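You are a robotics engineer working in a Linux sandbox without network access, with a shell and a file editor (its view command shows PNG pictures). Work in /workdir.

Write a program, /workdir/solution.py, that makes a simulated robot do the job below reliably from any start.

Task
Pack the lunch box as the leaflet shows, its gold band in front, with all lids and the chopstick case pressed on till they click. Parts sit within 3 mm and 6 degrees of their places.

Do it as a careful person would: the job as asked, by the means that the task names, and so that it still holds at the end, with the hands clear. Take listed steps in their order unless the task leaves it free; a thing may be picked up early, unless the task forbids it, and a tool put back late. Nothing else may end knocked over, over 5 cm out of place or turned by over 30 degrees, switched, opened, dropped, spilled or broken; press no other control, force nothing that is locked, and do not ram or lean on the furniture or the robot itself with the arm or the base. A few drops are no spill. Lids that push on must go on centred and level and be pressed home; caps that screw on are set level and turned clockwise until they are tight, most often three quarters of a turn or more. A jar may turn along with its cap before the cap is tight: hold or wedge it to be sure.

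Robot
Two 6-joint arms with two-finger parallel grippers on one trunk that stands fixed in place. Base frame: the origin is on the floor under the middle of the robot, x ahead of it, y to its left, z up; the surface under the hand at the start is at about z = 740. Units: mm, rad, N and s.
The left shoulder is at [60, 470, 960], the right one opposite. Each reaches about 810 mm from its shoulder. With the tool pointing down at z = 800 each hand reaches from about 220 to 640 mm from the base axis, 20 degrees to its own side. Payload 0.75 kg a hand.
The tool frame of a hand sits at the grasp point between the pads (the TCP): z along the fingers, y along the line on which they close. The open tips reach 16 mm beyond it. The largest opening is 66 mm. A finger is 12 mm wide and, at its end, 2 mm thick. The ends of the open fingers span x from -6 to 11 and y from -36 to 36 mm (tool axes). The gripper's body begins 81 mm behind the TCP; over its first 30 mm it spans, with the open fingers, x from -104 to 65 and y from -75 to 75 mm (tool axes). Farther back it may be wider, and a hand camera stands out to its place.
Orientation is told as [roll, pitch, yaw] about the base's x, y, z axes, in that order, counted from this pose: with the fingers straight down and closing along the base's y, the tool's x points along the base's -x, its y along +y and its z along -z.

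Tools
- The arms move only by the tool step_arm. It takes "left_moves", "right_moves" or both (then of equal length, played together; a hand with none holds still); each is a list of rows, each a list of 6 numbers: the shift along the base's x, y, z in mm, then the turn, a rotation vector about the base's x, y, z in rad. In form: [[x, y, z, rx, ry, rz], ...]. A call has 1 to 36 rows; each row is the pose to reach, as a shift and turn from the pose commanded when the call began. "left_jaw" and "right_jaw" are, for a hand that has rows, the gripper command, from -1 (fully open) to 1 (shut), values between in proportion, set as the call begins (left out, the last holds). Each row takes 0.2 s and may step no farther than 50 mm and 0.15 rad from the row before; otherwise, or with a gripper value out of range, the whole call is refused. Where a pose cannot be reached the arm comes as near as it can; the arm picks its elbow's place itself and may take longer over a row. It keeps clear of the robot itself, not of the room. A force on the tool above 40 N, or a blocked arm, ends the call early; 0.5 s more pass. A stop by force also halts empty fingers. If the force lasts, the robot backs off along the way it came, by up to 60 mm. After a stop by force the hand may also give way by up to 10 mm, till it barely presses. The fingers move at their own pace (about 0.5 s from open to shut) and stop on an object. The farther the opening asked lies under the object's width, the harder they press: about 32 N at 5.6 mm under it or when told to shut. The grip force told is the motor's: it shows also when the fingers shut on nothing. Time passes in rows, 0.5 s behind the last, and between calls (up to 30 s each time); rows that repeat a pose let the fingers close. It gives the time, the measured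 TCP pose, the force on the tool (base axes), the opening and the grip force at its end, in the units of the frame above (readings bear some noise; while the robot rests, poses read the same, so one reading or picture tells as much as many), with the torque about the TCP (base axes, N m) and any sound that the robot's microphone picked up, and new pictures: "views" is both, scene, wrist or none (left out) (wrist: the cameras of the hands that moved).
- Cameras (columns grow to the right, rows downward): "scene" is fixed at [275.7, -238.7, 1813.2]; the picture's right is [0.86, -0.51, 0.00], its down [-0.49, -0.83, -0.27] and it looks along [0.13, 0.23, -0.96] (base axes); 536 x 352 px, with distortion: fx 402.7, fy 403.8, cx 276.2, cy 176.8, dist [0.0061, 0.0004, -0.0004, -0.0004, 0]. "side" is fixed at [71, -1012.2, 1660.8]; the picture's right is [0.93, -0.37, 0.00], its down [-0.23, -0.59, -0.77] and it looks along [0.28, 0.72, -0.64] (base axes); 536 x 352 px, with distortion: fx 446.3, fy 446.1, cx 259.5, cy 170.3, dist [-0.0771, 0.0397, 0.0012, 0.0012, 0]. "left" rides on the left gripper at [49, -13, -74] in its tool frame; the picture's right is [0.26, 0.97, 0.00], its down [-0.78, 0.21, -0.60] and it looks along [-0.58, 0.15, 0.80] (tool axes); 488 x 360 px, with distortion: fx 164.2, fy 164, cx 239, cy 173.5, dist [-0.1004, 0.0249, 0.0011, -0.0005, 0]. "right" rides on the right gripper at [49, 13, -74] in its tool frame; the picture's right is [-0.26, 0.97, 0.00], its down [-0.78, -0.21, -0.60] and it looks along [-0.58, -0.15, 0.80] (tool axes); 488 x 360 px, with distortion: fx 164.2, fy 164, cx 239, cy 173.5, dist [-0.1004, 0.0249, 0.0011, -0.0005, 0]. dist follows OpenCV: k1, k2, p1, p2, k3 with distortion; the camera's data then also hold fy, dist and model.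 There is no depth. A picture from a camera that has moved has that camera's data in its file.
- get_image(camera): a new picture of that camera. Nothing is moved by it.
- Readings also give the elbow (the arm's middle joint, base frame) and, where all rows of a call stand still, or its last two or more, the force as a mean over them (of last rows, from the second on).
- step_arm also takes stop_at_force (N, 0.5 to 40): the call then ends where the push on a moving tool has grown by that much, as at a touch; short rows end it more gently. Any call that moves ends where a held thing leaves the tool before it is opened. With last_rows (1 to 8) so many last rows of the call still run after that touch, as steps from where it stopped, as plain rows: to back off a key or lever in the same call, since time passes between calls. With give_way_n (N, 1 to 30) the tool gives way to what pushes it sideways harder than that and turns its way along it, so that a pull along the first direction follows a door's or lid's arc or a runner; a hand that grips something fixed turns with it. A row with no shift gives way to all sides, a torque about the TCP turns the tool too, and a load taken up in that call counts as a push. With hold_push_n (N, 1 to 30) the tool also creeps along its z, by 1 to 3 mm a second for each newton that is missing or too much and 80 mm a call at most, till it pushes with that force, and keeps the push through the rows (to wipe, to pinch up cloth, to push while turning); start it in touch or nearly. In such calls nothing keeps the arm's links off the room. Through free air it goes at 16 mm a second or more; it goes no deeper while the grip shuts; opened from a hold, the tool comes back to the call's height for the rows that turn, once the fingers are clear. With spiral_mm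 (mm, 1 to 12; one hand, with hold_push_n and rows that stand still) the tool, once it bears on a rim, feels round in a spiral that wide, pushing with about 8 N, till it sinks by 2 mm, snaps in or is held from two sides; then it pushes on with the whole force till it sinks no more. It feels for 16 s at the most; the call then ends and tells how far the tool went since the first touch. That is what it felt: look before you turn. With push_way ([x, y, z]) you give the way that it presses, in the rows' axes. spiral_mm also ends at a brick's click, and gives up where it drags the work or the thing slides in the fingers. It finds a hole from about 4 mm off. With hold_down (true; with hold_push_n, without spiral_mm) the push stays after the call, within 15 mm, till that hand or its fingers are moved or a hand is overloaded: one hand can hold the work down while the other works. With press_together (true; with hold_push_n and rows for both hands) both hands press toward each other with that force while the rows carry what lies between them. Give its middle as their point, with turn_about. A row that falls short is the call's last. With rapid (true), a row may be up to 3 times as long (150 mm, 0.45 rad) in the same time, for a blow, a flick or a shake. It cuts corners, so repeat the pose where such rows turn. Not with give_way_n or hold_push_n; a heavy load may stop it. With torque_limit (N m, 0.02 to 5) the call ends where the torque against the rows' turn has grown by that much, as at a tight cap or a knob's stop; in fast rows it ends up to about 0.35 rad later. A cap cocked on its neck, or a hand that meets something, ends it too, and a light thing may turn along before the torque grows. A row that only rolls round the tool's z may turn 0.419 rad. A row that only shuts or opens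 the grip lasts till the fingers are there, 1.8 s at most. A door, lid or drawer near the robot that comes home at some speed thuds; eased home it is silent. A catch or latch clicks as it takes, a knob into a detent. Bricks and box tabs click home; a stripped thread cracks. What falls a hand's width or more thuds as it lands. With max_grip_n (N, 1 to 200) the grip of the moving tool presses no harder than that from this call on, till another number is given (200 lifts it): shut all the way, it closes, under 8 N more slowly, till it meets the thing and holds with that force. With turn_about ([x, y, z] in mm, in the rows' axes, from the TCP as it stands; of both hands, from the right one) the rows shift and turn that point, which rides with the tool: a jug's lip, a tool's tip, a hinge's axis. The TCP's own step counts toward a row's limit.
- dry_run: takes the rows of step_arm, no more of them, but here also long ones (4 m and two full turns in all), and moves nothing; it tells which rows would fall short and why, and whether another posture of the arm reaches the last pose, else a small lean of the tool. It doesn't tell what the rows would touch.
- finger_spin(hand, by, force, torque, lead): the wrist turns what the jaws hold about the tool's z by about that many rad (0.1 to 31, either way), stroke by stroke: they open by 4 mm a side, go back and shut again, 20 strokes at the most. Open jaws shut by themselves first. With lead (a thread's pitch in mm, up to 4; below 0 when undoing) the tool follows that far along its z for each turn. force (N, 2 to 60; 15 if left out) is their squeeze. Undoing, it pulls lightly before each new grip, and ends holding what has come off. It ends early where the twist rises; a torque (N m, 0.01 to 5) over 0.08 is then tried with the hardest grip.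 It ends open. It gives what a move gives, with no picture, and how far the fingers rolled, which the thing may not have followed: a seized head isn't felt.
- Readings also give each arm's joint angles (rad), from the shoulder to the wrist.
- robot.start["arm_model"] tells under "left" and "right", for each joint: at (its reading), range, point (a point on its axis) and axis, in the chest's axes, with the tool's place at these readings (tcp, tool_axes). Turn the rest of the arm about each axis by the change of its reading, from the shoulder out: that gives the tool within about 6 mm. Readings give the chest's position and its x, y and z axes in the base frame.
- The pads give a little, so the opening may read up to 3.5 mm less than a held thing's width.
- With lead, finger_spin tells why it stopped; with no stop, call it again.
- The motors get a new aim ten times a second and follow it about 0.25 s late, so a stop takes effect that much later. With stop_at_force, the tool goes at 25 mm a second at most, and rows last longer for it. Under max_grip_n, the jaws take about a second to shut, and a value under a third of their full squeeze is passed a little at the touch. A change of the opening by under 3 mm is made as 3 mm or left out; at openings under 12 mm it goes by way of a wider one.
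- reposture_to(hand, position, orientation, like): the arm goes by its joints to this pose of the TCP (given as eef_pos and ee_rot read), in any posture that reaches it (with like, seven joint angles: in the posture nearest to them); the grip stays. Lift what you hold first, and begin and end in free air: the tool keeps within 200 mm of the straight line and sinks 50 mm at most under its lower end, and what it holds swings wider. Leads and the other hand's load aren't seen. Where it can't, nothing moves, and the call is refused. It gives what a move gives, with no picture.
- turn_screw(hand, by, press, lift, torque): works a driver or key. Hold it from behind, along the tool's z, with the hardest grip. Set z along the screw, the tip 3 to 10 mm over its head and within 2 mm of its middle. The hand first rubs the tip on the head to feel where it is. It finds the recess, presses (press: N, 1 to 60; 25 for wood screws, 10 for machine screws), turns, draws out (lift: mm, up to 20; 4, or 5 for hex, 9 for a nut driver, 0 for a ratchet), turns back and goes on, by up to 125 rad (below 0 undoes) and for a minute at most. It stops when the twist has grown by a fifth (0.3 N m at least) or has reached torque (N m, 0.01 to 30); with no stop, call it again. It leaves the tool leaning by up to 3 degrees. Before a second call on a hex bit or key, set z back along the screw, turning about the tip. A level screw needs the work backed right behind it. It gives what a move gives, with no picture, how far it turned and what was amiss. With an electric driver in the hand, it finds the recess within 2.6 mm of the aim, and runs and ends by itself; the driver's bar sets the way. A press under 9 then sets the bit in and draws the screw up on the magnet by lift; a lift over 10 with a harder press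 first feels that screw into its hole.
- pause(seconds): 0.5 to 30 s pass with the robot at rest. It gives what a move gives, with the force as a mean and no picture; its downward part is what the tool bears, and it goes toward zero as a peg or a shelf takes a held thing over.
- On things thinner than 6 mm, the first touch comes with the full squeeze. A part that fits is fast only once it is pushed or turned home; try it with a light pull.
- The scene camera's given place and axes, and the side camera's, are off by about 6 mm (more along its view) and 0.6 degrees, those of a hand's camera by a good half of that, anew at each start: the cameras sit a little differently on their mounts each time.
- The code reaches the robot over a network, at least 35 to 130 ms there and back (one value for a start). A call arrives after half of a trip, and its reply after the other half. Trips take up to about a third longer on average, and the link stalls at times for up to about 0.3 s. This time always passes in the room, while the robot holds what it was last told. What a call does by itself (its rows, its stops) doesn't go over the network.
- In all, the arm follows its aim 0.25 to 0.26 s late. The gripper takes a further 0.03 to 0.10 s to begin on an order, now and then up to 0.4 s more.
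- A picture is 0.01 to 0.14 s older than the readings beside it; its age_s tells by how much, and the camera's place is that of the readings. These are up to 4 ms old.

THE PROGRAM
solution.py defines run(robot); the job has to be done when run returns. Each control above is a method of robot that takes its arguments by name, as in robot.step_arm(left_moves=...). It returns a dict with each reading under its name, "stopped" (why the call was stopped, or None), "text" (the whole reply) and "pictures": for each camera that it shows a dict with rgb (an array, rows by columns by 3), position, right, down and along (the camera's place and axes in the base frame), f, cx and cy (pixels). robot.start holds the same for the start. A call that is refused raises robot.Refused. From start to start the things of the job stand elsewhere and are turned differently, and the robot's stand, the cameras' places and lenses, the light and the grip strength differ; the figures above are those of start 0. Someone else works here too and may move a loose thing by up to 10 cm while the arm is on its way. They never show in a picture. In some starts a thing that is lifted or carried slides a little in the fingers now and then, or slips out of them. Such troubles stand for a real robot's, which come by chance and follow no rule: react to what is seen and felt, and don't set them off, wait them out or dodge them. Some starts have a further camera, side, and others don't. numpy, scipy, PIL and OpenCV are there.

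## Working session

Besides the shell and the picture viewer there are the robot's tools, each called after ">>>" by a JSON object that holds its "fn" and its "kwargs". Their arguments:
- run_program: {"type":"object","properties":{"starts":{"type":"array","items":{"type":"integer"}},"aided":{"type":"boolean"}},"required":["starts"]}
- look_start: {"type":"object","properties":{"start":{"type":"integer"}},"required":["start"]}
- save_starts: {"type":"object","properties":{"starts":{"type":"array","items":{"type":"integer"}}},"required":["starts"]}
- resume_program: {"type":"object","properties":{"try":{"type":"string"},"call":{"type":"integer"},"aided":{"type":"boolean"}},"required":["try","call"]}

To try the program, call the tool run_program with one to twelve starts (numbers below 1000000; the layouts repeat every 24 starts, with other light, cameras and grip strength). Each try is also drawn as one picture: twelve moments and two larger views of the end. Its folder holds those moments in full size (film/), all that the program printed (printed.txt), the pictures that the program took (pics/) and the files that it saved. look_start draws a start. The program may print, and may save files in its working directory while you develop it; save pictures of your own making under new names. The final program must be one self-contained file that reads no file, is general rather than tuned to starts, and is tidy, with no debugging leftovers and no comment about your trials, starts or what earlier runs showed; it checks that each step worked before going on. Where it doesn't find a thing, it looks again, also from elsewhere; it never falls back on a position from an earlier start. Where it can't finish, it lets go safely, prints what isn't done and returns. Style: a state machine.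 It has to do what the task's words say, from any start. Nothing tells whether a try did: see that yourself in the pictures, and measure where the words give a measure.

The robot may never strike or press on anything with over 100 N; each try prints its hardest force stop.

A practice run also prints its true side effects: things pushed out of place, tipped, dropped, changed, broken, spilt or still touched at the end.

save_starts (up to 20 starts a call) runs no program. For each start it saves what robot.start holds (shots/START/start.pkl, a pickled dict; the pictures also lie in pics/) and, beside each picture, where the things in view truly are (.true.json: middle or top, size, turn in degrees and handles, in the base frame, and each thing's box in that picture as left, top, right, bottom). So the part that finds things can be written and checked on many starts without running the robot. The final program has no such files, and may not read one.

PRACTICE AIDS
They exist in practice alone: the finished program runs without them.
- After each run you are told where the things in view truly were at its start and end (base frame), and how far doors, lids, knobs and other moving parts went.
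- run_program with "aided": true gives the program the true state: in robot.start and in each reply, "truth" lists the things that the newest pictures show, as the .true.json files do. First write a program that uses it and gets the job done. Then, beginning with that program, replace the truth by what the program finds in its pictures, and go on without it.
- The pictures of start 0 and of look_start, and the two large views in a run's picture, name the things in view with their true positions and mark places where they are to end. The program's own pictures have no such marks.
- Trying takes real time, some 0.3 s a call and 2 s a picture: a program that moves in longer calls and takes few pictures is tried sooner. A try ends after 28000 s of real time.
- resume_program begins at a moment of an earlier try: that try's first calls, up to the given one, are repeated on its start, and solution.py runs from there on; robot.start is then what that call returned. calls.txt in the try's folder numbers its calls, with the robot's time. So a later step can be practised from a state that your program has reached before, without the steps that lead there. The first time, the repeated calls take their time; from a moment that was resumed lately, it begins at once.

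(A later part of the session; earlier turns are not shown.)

```bash
cd /workdir; wc -l src/*; cat src/i_job.py
```

```text
   113 src/a_base.py
   256 src/b_arm.py
     2 src/build.sh
   287 src/c_view.py
   184 src/d_box.py
   234 src/e_parts.py
   182 src/f_scene.py
     7 src/final.sh
   215 src/g_plan.py
   231 src/h_fallen.py
   742 src/i_job.py
  2453 total
# ---------------------------------------------------------------- the job

SURVEY = {"left": ((300, 80), (330, 290), (560, 250)), "right": ((300, -130), (300, -380), (540, -330))}


def is_bare(view, spot):
    """Whether the view shows no part at this spot of the tray."""
    pixels = view.project(spot + lathe((5, 0), (12, 0)))
    return (sample(view.colours().max(0), pixels).min() > 0.25
            and all(sample(colour(view), pixels).mean() < 0.15 for colour in (is_yellow, is_kimchi, is_brown, is_green)))


def flaw_of(part, off, slack):
    """What is amiss with a part that has this pose in its place's frame, if anything.

    slack is how far a small part may be off: less than is allowed, since measuring has its errors too.
    """
    kind = part.kind
    if kind.snaps and not part.clicked:
        return "is not clicked home"
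    shift = abs(off[0][1]) if kind.slots else length(off[0][:2])
    turned = 0.0 if kind in (CUP, CUP_LID) else abs(wrap(yaw_of(off), 2 * np.pi if kind.edible else np.pi))
    if shift > (slack if kind.round else 3.0) or turned > 0.05 + slack / 80:
        return f"is {shift:.1f} mm and {np.degrees(turned):.0f} degrees off its place"
    return None


class Job:
    """The state machine: each state is a method that gives the next."""

    def __init__(self, robot):
        self.robot = robot
        self.arms = [Arm(robot, "left"), Arm(robot, "right")]
        self.arm = self.arms[0]                     # the one at work
        self.scene = self.station = None
        self.part = self.plan = None                # the part in work, and how it is moved
        self.lie = self.seat = None                 # that move's start and goal, in the frames that they go with
        self.box_ready = self.goal_checked = self.taken = False
        self.slides = self.stops = self.reviews = 0

    def run(self):
        state = self.survey
        state = getattr(self, 'resume', state) #dbg
        while state is not None:
            say('STATE', state.__name__, self.part.kind.name if self.part else '') #dbg
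            remember(self, state) #dbg
            try:
                state = state()
            except Stopped:
                state = self.recover
            except (Failed, self.robot.Refused) as failure:
                print(f"Giving up: {failure}.")
                say('FAILED', failure) #dbg
                state = self.finish

    @property
    def start(self):
        """The pose from which the part in work is taken, as that part was last seen."""
        return compose(self.part.pose, self.lie)

    @property
    def goal(self):
        """The pose in which it is put down, as the box or the part under it was last seen."""
        return compose(self.plan.base.pose if self.plan.base else self.scene.box, self.seat)

    @property
    def held_point(self):
        """The held part's origin, in the tool's axes."""
        return inverse(self.plan.grip)[0]

    def flaw(self, part, slack):
        return flaw_of(part, compose(inverse(self.scene.place_of(part)), part.pose), slack)

    # ---- moving

    def use(self, arm):
        """Get the other hand out of this one's way."""
        for other in self.arms:
            if other is not arm and distance(other.pose, rest_pose(other)) > 20:
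                self.arm = other
                travel(other, rest_pose(other))
        self.arm = arm

    def above(self, tool, grip=None, room=10.0):
        """A tool pose raised till the hand, and the part that it has by this grip, clear all that stands about."""
        lowest = apply(tool, hand_points(OPEN))[:, 2].min()
        if grip is not None:
            lowest = min(lowest, apply(compose(tool, inverse(grip)), block(self.part.kind.size))[:, 2].min())
            lowest -= self.part.place[0][2] * self.part.clicked
        return raised(tool, self.scene.top([self.part]) + room - lowest)

    def nearest_first(self, point):
        """The arms, with an empty hand before a full one and otherwise the nearer first."""
        return sorted(self.arms, key=lambda arm: (arm.shut, length(point - arm.shoulder)))

    def holding(self):
        """Whether the part that has been taken is still between the fingers."""
        return self.taken and 0.7 * self.part.kind.pinch[0] - 1.5 < self.plan.arm.width < self.part.kind.pinch[0] + 6

    def let_go(self, width):
        """Open the fingers to this width, and draw the hand straight up."""
        arm = self.arm
        tool, self.taken = arm.pose, False
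        arm.grip(width, rows=4)
        arm.move(raised(tool, 22), pace=7)
        arm.move(self.above(tool, room=25.0), pace=20)
        arm.grip(OPEN)

    def drag(self, grip, path):
        """Pinch a wall from above, slide its owner through these poses and let go; tells whether there was a wall."""
        arm, tools = self.arm, [compose(pose, grip) for pose in path]
        arm.settle(raised(tools[0], 30), within=2.0)
        arm.move(tools[0], pace=10)
        arm.grip(0, rows=5)
        held = arm.width > 0.7
        say('wall', arm.width) #dbg
        if held:
            arm.move(*tools[1:], pace=14)
            arm.move(nudged(tools[-1], np.clip(difference(tools[-1], arm.pose), -8, 8) * [1, 1, 0, 0, 0, 1]), pace=5)
        self.let_go(18)
        return held

    def touch(self, arm, spots, clear):
        """Correct the heights read by touching one of these spots that a look shows clear; tells whether one was."""
        self.use(arm)
        for spot in sorted(spots, key=lambda point: length(point - arm.shoulder)):
            toward = arm.shoulder - spot
            turns = [hand_turn(np.arctan2(toward[1], toward[0]), lean) for lean in np.arange(0, 0.45, 0.05)]
            pose = next((pose for pose in ((spot - tool @ TIP, tool) for tool in turns) if arm.margin(raised(pose, 70)) > 3), None)
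            if pose is None:
                continue
            travel(arm, raised(pose, 62))
            if not clear(arm.look(), spot):
                say('not clear', spot) #dbg
                continue
            arm.grip(0)
            arm.settle(raised(pose, 50), within=2.0)
            arm.move(raised(pose, 5), pace=7)
            arm.sink(11, 7.0, step=2.0)
            gap = apply(arm.pose, TIP + [[5, 0, 0], [-5, 0, 0]])[:, 2].min() - spot[2]
            say('level', arm.side, round(gap, 2), spot) #dbg
            if abs(gap) < 5:
                arm.level(spot, gap)
            arm.move(raised(pose, 70))
            arm.grip(OPEN)
            return True
        return False

    # ---- looking

    def look_over(self, arm, point, height=300.0, roll=0.0, back=30.0):
        self.use(arm)
        travel(arm, view_pose(arm, point, height, back, roll=roll))
        return arm.look()

    def look_close(self, arm, part):
        """A view from straight above a part, as near as the hand can safely come."""
        self.use(arm)
        travel(arm, self.above(view_pose(arm, part.pose[0], 160.0), room=14.0))
        return arm.look()

    def look_across(self, arm):
        """A view from over the box's middle, with its length across the picture."""
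        box = self.scene.box
        toward = arm.shoulder - box[0]
        roll = wrap(yaw_of(box) + np.pi / 2 - np.arctan2(toward[1], toward[0]), np.pi)
        return self.look_over(arm, box[0], 260.0, roll, back=0.0)

    def see_box(self, view, spread=4.0, least=0.65):
        """Follow the box in this view; tells whether it is seen about where it was."""
        fit = fit_box(view, self.scene.box, [spread, spread, 0.4, 0.002, 0.002, spread / 150])
        say('box', view.arm.side, difference(fit.pose, self.scene.box)[[0, 1, 2, 5]] * [1, 1, 1, 100], round(fit.support, 2), fit.count, round(np.linalg.eigvalsh(fit.information[:2, :2])[0], 1)) #dbg
        if fit.support < least or fit.count < 16 or distance(fit.pose, self.scene.box) > 2 * spread + 3:
            return False
        self.scene.move_box(flat_pose(*fit.pose[0][:2], TABLE, yaw_of(fit.pose)))
        return True

    def see_part(self, part, view, spread=4.0, least=0.6):
        """Follow a part in this view, by its skin or else its outline; tells whether it is seen about where it was."""
        fit = fit_part(part.kind, [view], part.pose, (spread, 0.5, 0.003, spread / 100),
                       neighbours=self.scene.twins(part, part.pose))
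        say('part', part.kind.name, view.arm.side, difference(fit.pose, part.pose)[[0, 1, 2, 5]] * [1, 1, 1, 100], round(fit.support, 2), fit.count) #dbg
        least = 0.4 if part.kind.slots else least       # a divider's side mirrors what is beside it
        clear = min(fit.count / 15, fit.support / least) >= max(1 - 0.3 * part.overlooked, 0.3)
        pose = fit_skins(part, view, part.pose) or (fit.pose if clear else None)
        if pose is not None:
            self.scene.put(part, upright(part.kind, pose, part.pose[0][2]))
        return pose is not None

    def see_start(self, view, spread, least=0.6):
        """Follow the part that is to be taken, and the box if it lies in that; tells whether the plan still suits."""
        before = self.part.pose
        if self.scene.is_in_box(self.part):
            self.see_box(view, spread)
        return self.see_part(self.part, view, spread, least) and swivel(self.part.pose, before) < 0.15

    def see_contents(self, parts, views):
        """Measure parts against the box, as the mean over the views that show both; gives those that any does."""
        scene, spots = self.scene, {}
        for view in views:
            for part in parts if self.see_box(view, 3.0) else ():
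                if self.see_part(part, view, 3.0, least=0.5):
                    spots.setdefault(part, []).append(apply(inverse(scene.box), part.pose[0]))
        for part, seen in spots.items():
            say('spots', part.kind.name, *(s[:2] - (part.base or part).place[0][:2] for s in seen)) #dbg
            scene.put(part, (apply(scene.box, np.mean(seen, 0)), part.pose[1]))
        return list(spots)

    def see_neighbours(self, view):
        """Make sure of the small parts round the one in work; tells whether they all still stand where they stood."""
        for other in self.scene.parts:
            before = other.pose
            if (other.kind.round and other is not self.part and not self.scene.is_in_box(other)
                    and distance(before, self.part.pose) < 160
                    and view.shows(view.project(apply(before, other.kind.corners))).mean() > 0.8
                    and not self.see_part(other, view, least=0.4)):
                self.find_part(other)
                if distance(other.pose, before) > 6:
                    return False
        return True

    def see_held(self, view):
        """Measure the grip on the part in work, and leave that part out of the view."""
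        plan, part, kind = self.plan, self.part, self.part.kind
        expected = compose(view.tool, inverse(plan.grip))
        pose = fit_skins(part, view, expected, held=True)
        match = 'skin' #dbg
        if pose is None:
            twins = self.scene.twins(part, expected) if kind is CUP_LID else ()
            fit = fit_held(kind, view, expected, apply(plan.grip, PAD), twins)
            pose = fit.pose if fit.support > 0.5 and fit.count >= 12 else expected
            match = round(fit.support, 2), fit.count #dbg
        say('held', difference(compose(inverse(expected), pose), flat_pose(0, 0, 0)) * [1, 1, 1, 100, 100, 100], match, view.width) #dbg
        plan.grip = compose(inverse(pose), view.tool)
        view.hide(apply(pose, block(CLIP if kind is BOX_LID else kind.size)), view.hidden)

    def see_goal(self, view, spread):
        """Follow what the held part is to go in or on; tells whether that is seen about where it was."""
        base = self.plan.base
        if base is self.scene.lid:
            return self.see_part(base, view, spread)
        if beyond(self.goal[0], self.scene.box, BOX) > 0:
            return True
        seen = self.see_box(view, spread, 0.3 if self.part.kind is BOX_LID else 0.65)
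        return (base is not None and self.see_part(base, view, 1.5 if seen else spread)) or seen

    def find_box(self):
        """Look for the box from above, with one hand and then with the other; once it is shut, for its lid."""
        lid = self.scene.lid
        if lid.clicked:
            if not self.see_part(lid, self.look_across(self.nearest_first(lid.pose[0])[0]), least=0.5):
                self.find_part(lid)
            return
        for arm, roll in itertools.product(self.nearest_first(self.scene.box[0]), (0.0, 0.8)):
            view = self.look_over(arm, self.scene.box[0], 330.0, roll * arm.sign)
            if self.see_box(view):
                return
            guess = search_box(view, self.scene.box[0][:2] - 300, self.scene.box[0][:2] + 300)
            if guess is not None:
                fit = fit_box(view, aligned(guess, self.scene.box), [15, 15, 1, 0.003, 0.003, 0.1], (16, 10, 6, 4, 2.5))
                if fit.support > 0.65:
                    self.scene.move_box(flat_pose(*fit.pose[0][:2], TABLE, yaw_of(fit.pose)))
                    return
        raise Failed("the lunch box is not found again")

    def find_part(self, part):
        """Look for a part round where it was, then all over the table."""
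        views = []
        near = [(self.nearest_first(part.pose[0])[0], part.pose[0], 150.0)]
        far = [(arm, np.r_[spot, TABLE], 600.0) for arm in self.arms for spot in SURVEY[arm.side]]
        for (arm, spot, span), roll in itertools.product(near + far, (0.0, 1.2, -1.2)):
            views = views[-8:] + [self.look_over(arm, spot, 260.0, roll)]
            low, high = np.maximum(part.pose[0][:2] - span, WORK_LOW), np.minimum(part.pose[0][:2] + span, WORK_HIGH)
            pose = self.scene.locate(part, views, low, high)
            if pose is not None:
                part.overlooked += distance(pose, part.pose) < 7
                self.scene.put(part, (pose[0], part.pose[1]) if part.kind.round else aligned(pose, part.pose))
                return
        raise Failed(f"the {part.kind.name} is not found again")

    # ---- states: getting ready

    def survey(self):
        """Calibrate the arms, and find all the parts."""
        for self.arm in self.arms:
            self.arm.restart()
            travel(self.arm, rest_pose(self.arm))
        box, views = calibrate_arms(self.arms)
        extra['cal'] = [(a.offset, a.mount, a.base) for a in self.arms]; extra['box'] = box #dbg
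        scene = None
        for height, roll, back in ((340.0, 0.0, 30.0), (280.0, 1.0, 110.0), (240.0, -1.0, -30.0)):
            views += [self.look_over(arm, np.r_[spot, TABLE], height, roll, back)
                      for arm in self.arms for spot in SURVEY[arm.side]]
< truncated lines 307-458 >
...=20.0))
        return self.take if self.see_start(arm.look(), 3.0 if part.kind.round else 1.5, least=0.45) else self.search_part

    def search_part(self):
        """Look for the part in work, and first for the box if it was last seen in or on that."""
        if beyond(self.part.pose[0], self.scene.box, BOX) < 0:
            self.find_box()
        self.find_part(self.part)
        return self.next_step

    def take(self):
        """Measure the part once more from just above it, grip it and lift it."""
        part, plan, arm = self.part, self.plan, self.arm
        kind, tool = part.kind, compose(self.start, plan.grip)
        solids = self.scene.solids([part, part.base] if part.clicked else [part])
        openings = [min(kind.pinch[0] + more, OPEN) for more in (20, 14, 9, 6)]
        opening = next((w for w in openings if clearance(apply(tool, hand_points(w)), solids) > 3), kind.pinch[0] + 4)
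        rise = next(h for h in np.arange(kind.size[2] - kind.pinch[1] + 16, 200, 3)
                    if clearance(apply(raised(tool, h), hand_points(OPEN)), solids) > 3)
        arm.move(raised(tool, rise), pace=20)
        view = arm.look()
        if not self.see_start(view, 1.5, least=0.45):
            return self.search_part
        if kind.edible:
            part.skins = part.skins[0], skin_of(kind, view, part.pose)
        tool = compose(self.start, plan.grip)
        arm.grip(opening)
        arm.settle(raised(tool, rise), within=1.2)
        arm.move(raised(tool, 0.7), pace=8)
        arm.nudge(tool, PAD, within=1.0, tries=2)
        arm.grip(0, kind.squeeze, rows=9)
        self.taken = True
        say('gripped', arm.width, arm.reply[arm.side + '_grip_force'], difference(arm.pose, tool) * [1, 1, 1, 100, 100, 100]) #dbg
        if not self.holding():
            self.let_go(opening)
            return self.search_part
        astray = apply(inverse(self.start), apply(arm.pose, PAD)) - apply(plan.grip, PAD)
        closing = plan.grip[1][:, 1]
        plan.grip = plan.grip[0] + astray - (astray @ closing) * closing, plan.grip[1]
        arm.clicked = False
        if plan.base is part:
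            return self.shift
        arm.move(raised(tool, 20), pace=7)
        arm.move(self.above(tool, plan.grip), pace=20)
        return self.carry

    def shift(self):
        """Get ready for a small shift.  A food is lifted just clear, and seen for how it has turned in the grip."""
        plan, arm = self.plan, self.arm
        if self.part.kind.edible:
            grip = plan.grip
            arm.move(raised(arm.pose_at(arm.aim), 6), pace=3)
            self.see_held(arm.look())
            plan.grip = compose(flat_pose(0, 0, 0, yaw_of(compose(plan.grip, inverse(grip)))), grip)
        return self.set_on if self.part.kind is CASE else self.ease_in

    def vantage(self):
        """Where the hand first looks at its goal from: over it, or aside so that the held part does not hide its base."""
        plan = self.plan
        hover = self.above(compose(self.goal, plan.grip), plan.grip, 45.0)
        spots = [(np.r_[(plan.base.pose[0] - hover[1] @ [x, y, 0])[:2], hover[0][2] - lower], hover[1])
                 for lower, x, y in itertools.product((0, 20), (30, 70, 0), (-60, 60, -40 * plan.arm.sign)) if plan.base]
        return next((spot for spot in spots if plan.arm.margin(spot) > 5), hover)

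    def carry(self):
        """Bring the part over its goal, and measure both: first from afar, then from close by."""
        plan, arm = self.plan, self.plan.arm
        if plan.base is self.part:
            return self.put_back
        self.use(arm)
        low = self.above(compose(self.goal, plan.grip), plan.grip)
        travel(arm, low, low[0][2], pace=25)
        arm.move(self.vantage(), pace=20)
        for spread in (4.0, 1.2):
            view = arm.look()
            if not self.holding():
                return self.recover
            self.see_held(view)
            if not self.see_goal(view, spread) and not self.goal_checked:
                return self.search_goal
            self.goal_checked = True
            hover = self.above(compose(self.goal, plan.grip), plan.grip, 7.0)
            travel(arm, hover, arm.pose[0][2], pace=15)
            arm.settle(hover, self.held_point, tries=1 if spread > 2 else 4)
        say('over', difference(compose(arm.pose, inverse(plan.grip)), compose(hover, inverse(plan.grip))) * [1, 1, 1, 100, 100, 100]) #dbg
        if self.part.kind.slots:
            return self.slot_in
        return self.set_on if self.part.kind.snaps and plan.final and not self.part.clicked else self.set_down

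    def search_goal(self):
        """Look with the free hand whether what the held part is to go in or on has been moved."""
        scene = self.scene
        box, lid = scene.box, scene.lid.pose
        if self.plan.base is scene.lid:
            self.find_part(scene.lid)
            scene.put(scene.lid, lid if distance(scene.lid.pose, lid) < 5 else scene.lid.pose)
        else:
            self.find_box()
            scene.move_box(box if distance(scene.box, box) < 5 else scene.box)
        self.goal_checked = True
        return self.carry if strain(self.plan.arm, compose(self.goal, self.plan.grip)) < np.inf else self.put_back

    def put_back(self):
        """Stand the held part where it was taken from."""
        plan, arm = self.plan, self.plan.arm
        tool = compose(self.start, plan.grip)
        self.use(arm)
        travel(arm, self.above(tool, plan.grip))
        arm.settle(self.above(tool, plan.grip), self.held_point)
        arm.move(raised(tool, 12), pace=7)
        arm.sink(12, 5.0)
        self.let_go(self.part.kind.pinch[0] + 8)
        return self.next_step

    def try_again(self):
        """Lift a part that has met something on its way down."""
        self.part.tries += 1
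        self.arm.move(self.above(self.arm.pose, self.plan.grip), pace=8)
        if self.part.tries > 12:
            raise Failed(f"the {self.part.kind.name} does not go in")
        if self.part.tries % 3:
            return self.carry
        return self.put_back if self.part.kind.round else self.search_goal

    def ease_over(self, tries=6):
        """Bring the held part sideways right over its goal.  A cup or its lid keeps whatever yaw it has."""
        arm, goal = self.arm, self.goal
        if self.part.kind in (CUP, CUP_LID):
            goal = goal[0], compose(arm.pose, inverse(self.plan.grip))[1]
        arm.nudge(compose(goal, self.plan.grip), self.held_point, tries=tries)

    def short_of_goal(self):
        """How far the held part still is above its goal."""
        return apply(self.arm.pose, self.held_point)[2] - self.goal[0][2]

    def slot_in(self):
        """Dip one end of a divider into the box and lead it to the wall; then level it and rock it in between the ribs."""
        part, plan, arm, goal = self.part, self.plan, self.arm, self.goal
        size, grip = part.kind.size[0], plan.grip

        def held(end, rise, inset, height):
            corner, tilt = np.array([end * size / 2, 0, 0]), rot_y(end * rise / size)
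            return compose(compose(goal, (corner - tilt @ corner + [-end * inset, 0, height], tilt)), grip)
        nearer = np.sign(apply(inverse(goal), arm.shoulder)[0])
        end = max((nearer, -nearer), key=lambda end: min(arm.margin(held(end, 20, 4, 45)), 5))
        corner = apply(inverse(grip), [end * size / 2, 0, 0])
        arm.move(held(end, 20, 4, 58), pace=10)
        arm.settle(held(end, 20, 4, 58), corner, within=1.0)
        arm.move(held(end, 20, 4, 45), pace=5)
        arm.nudge(held(end, 20, -3.5, 45), corner, within=1.0, tries=3)
        arm.move(held(end, 0, -3.0, 47), pace=4)
        arm.nudge(held(end, 0, -2.0, 47), self.held_point, within=1.0, tries=3, lever=size / 2)
        arm.rock_down(self.short_of_goal() - 29, self.held_point, goal[0], 3 * goal[1][:, 1])
        self.see_held(arm.look())
        if length(difference(plan.grip, grip)[3:]) > 0.05 or not self.holding():
            return self.recover
        if self.short_of_goal() < 36:
            arm.sink(self.short_of_goal() + 3, 8.0, step=4.0)
        say('down', difference(compose(arm.pose, inverse(plan.grip)), self.goal) * [1, 1, 1, 100, 100, 100], arm.push) #dbg
        if self.short_of_goal() > 6:
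            return self.try_again
        part.pose = goal
        arm.move(arm.pose)
        self.let_go(14)
        return self.inspect

    def set_down(self):
        self.arm.move(raised(compose(self.goal, self.plan.grip), 3.5 if self.plan.final else 1.2), pace=7)
        return self.ease_in

    def ease_in(self):
        """Ease the held part sideways into its place, and let go."""
        part, goal = self.part, self.goal
        if self.plan.final:
            self.ease_over()
        say('down', difference(compose(self.arm.pose, inverse(self.plan.grip)), goal) * [1, 1, 1, 100, 100, 100], self.arm.push) #dbg
        self.scene.put(part, flat_pose(*goal[0], yaw_of(compose(self.arm.pose, inverse(self.plan.grip)))))
        self.let_go(part.kind.pinch[0] + (4 if self.scene.is_in_box(part) else 12))
        return self.inspect

    def set_on(self):
        """Lower a lid or the case till it bears on its seat, and press it home where the grip is firm enough."""
        part, plan, arm = self.part, self.plan, self.arm
        arm.move(raised(compose(self.goal, plan.grip), 9 if part.kind is CUP_LID else 11), pace=7)
        self.ease_over()
        steady = self.held_point, self.goal[0]
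        arm.sink(self.short_of_goal() + (part.kind is not CUP_LID), 5.0, steady=steady)
        say('down', difference(compose(arm.pose, inverse(plan.grip)), self.goal) * [1, 1, 1, 100, 100, 100], arm.push) #dbg
        if self.short_of_goal() > (8 if part.kind is CASE else 5) and not arm.clicked:
            return self.try_again
        if part.kind is CUP_LID:
            part.base.pose = self.scene.place_of(part.base)
            self.ease_over(tries=3)
        elif not arm.clicked:
            arm.sink(self.short_of_goal() + 4, MOST_PUSH, steady=steady)
            say('pressed', difference(compose(arm.pose, inverse(plan.grip)), self.goal) * [1, 1, 1, 100, 100, 100], arm.push) #dbg
            arm.move(arm.pose)
        return self.release

    def release(self):
        part = self.part
        part.pose = raised(self.goal, part.kind.proud)
        self.let_go(part.kind.pinch[0] + 4)
        return self.inspect if self.note_click() and part.packed else self.press

    def note_click(self):
        """Tells whether the part in work has just clicked home.  The box's lid and the case are then there for good."""
        part = self.part
        if not self.arm.clicked or not part.kind.snaps or part.clicked:
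            return False
        part.pose, part.clicked, part.packed = raised(part.pose, -part.kind.proud), True, not part.kind.round
        return True

    def press(self):
        """Press on the middle of a lid or the case with the shut fingers, till it clicks."""
        part, arm = self.part, self.arm
        if not self.see_part(part, arm.look(), 2.0, least=0.45):
            return self.search_part
        tool = compose(self.goal, self.plan.grip)[1]
        top = apply(part.pose, (CASE_SEAT if part.kind is BOX_LID else part.kind.size[2]) * UP)
        tool = top - tool @ TIP, tool
        arm.grip(0, rows=4)
        arm.move(raised(tool, 22), pace=15)
        arm.settle(raised(tool, 22))
        arm.move(raised(tool, 6), pace=6)
        arm.nudge(tool, TIP, within=0.8)
        arm.clicked = False
        arm.sink(10, 5.0, steady=(TIP, top))
        say('contact', difference(arm.pose, tool)[:3], arm.push) #dbg
        if arm.pose[0][2] - tool[0][2] < 3 and not arm.clicked:
            arm.sink(part.kind.proud + 6, 18.0 if part.clicked else MOST_PUSH, steady=(TIP, top))
        say('pressed', difference(arm.pose, tool)[:3], arm.push) #dbg
        arm.move(raised(arm.pose, 12), pace=5)
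        arm.move(self.above(tool, room=25.0))
        arm.grip(OPEN)
        self.note_click()
        return self.inspect

    def inspect(self):
        """Measure the part where it has been put; it counts as packed only if that is its place."""
        part, scene = self.part, self.scene
        if part is scene.lid or not self.plan.final:
            seen = self.see_part(part, self.arm.look(), least=0.5)
        elif part.kind is CASE:
            view = self.look_across(self.arm)
            seen = self.see_part(scene.lid, view) and self.see_part(part, view)
        else:
            seen = self.see_contents([part], [self.arm.look(), self.look_across(self.arm)])
        if not seen and not part.packed:
            return self.search_part
        if self.plan.final:
            part.flaw = self.flaw(part, min(1.35 + 0.1 * part.tries, 2.4))
            say('PLACED', part.kind.name, compose(inverse(scene.place_of(part)), part.pose)[0], round(np.degrees(swivel(part.pose, scene.place_of(part))), 1), part.clicked, part.flaw) #dbg
            part.packed = part.flaw is None or part.tries >= 9 or part.packed
        return self.next_step

    # ---- states: when things go wrong, and the end

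    def recover(self):
        """After a stop: go on with the part if it is still in the hand, else look for it."""
        part, arm = self.part, self.arm
        self.stops += 1
        if self.stops > 12 or self.scene is None:
            raise Failed("a hand keeps running into something")
        if self.holding() and arm is self.plan.arm:
            return self.release if arm.clicked and part.kind.snaps else self.try_again
        if self.taken and arm is self.plan.arm:
            self.taken = False
            part.pose = flat_pose(*arm.pose[0][:2], TABLE, yaw_of(compose(arm.pose, inverse(self.plan.grip))))
        elif arm.shut and arm.width > 0.7:
            arm.grip(18, rows=4)
        if part and self.plan and arm is self.plan.arm:
            self.note_click()
        arm.move(raised(arm.pose, max(self.above(arm.pose, room=25.0)[0][2] - arm.pose[0][2], 10.0)), pace=12)
        arm.grip(OPEN)
        arm.restart()
        if self.holding():
            return self.carry
        self.find_box()
        return self.search_part if part else self.next_step

    def finish(self):
        """Put back what a hand still holds, draw the hands clear, and tell what is not done."""
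        with contextlib.suppress(Stopped, self.robot.Refused):
            if self.holding():
                self.put_back()
        for arm in self.arms:
            with contextlib.suppress(Stopped, self.robot.Refused):
                if arm.shut:
                    arm.grip(arm.width + 12)
                travel(arm, rest_pose(arm))
        for part in self.scene.parts if self.scene else leaflet():
            if part.flaw or not part.packed:
                print(f"Not done: the {part.kind.name} {part.flaw or 'is not packed'}.")


def run(robot):
    Job(robot).run()
```

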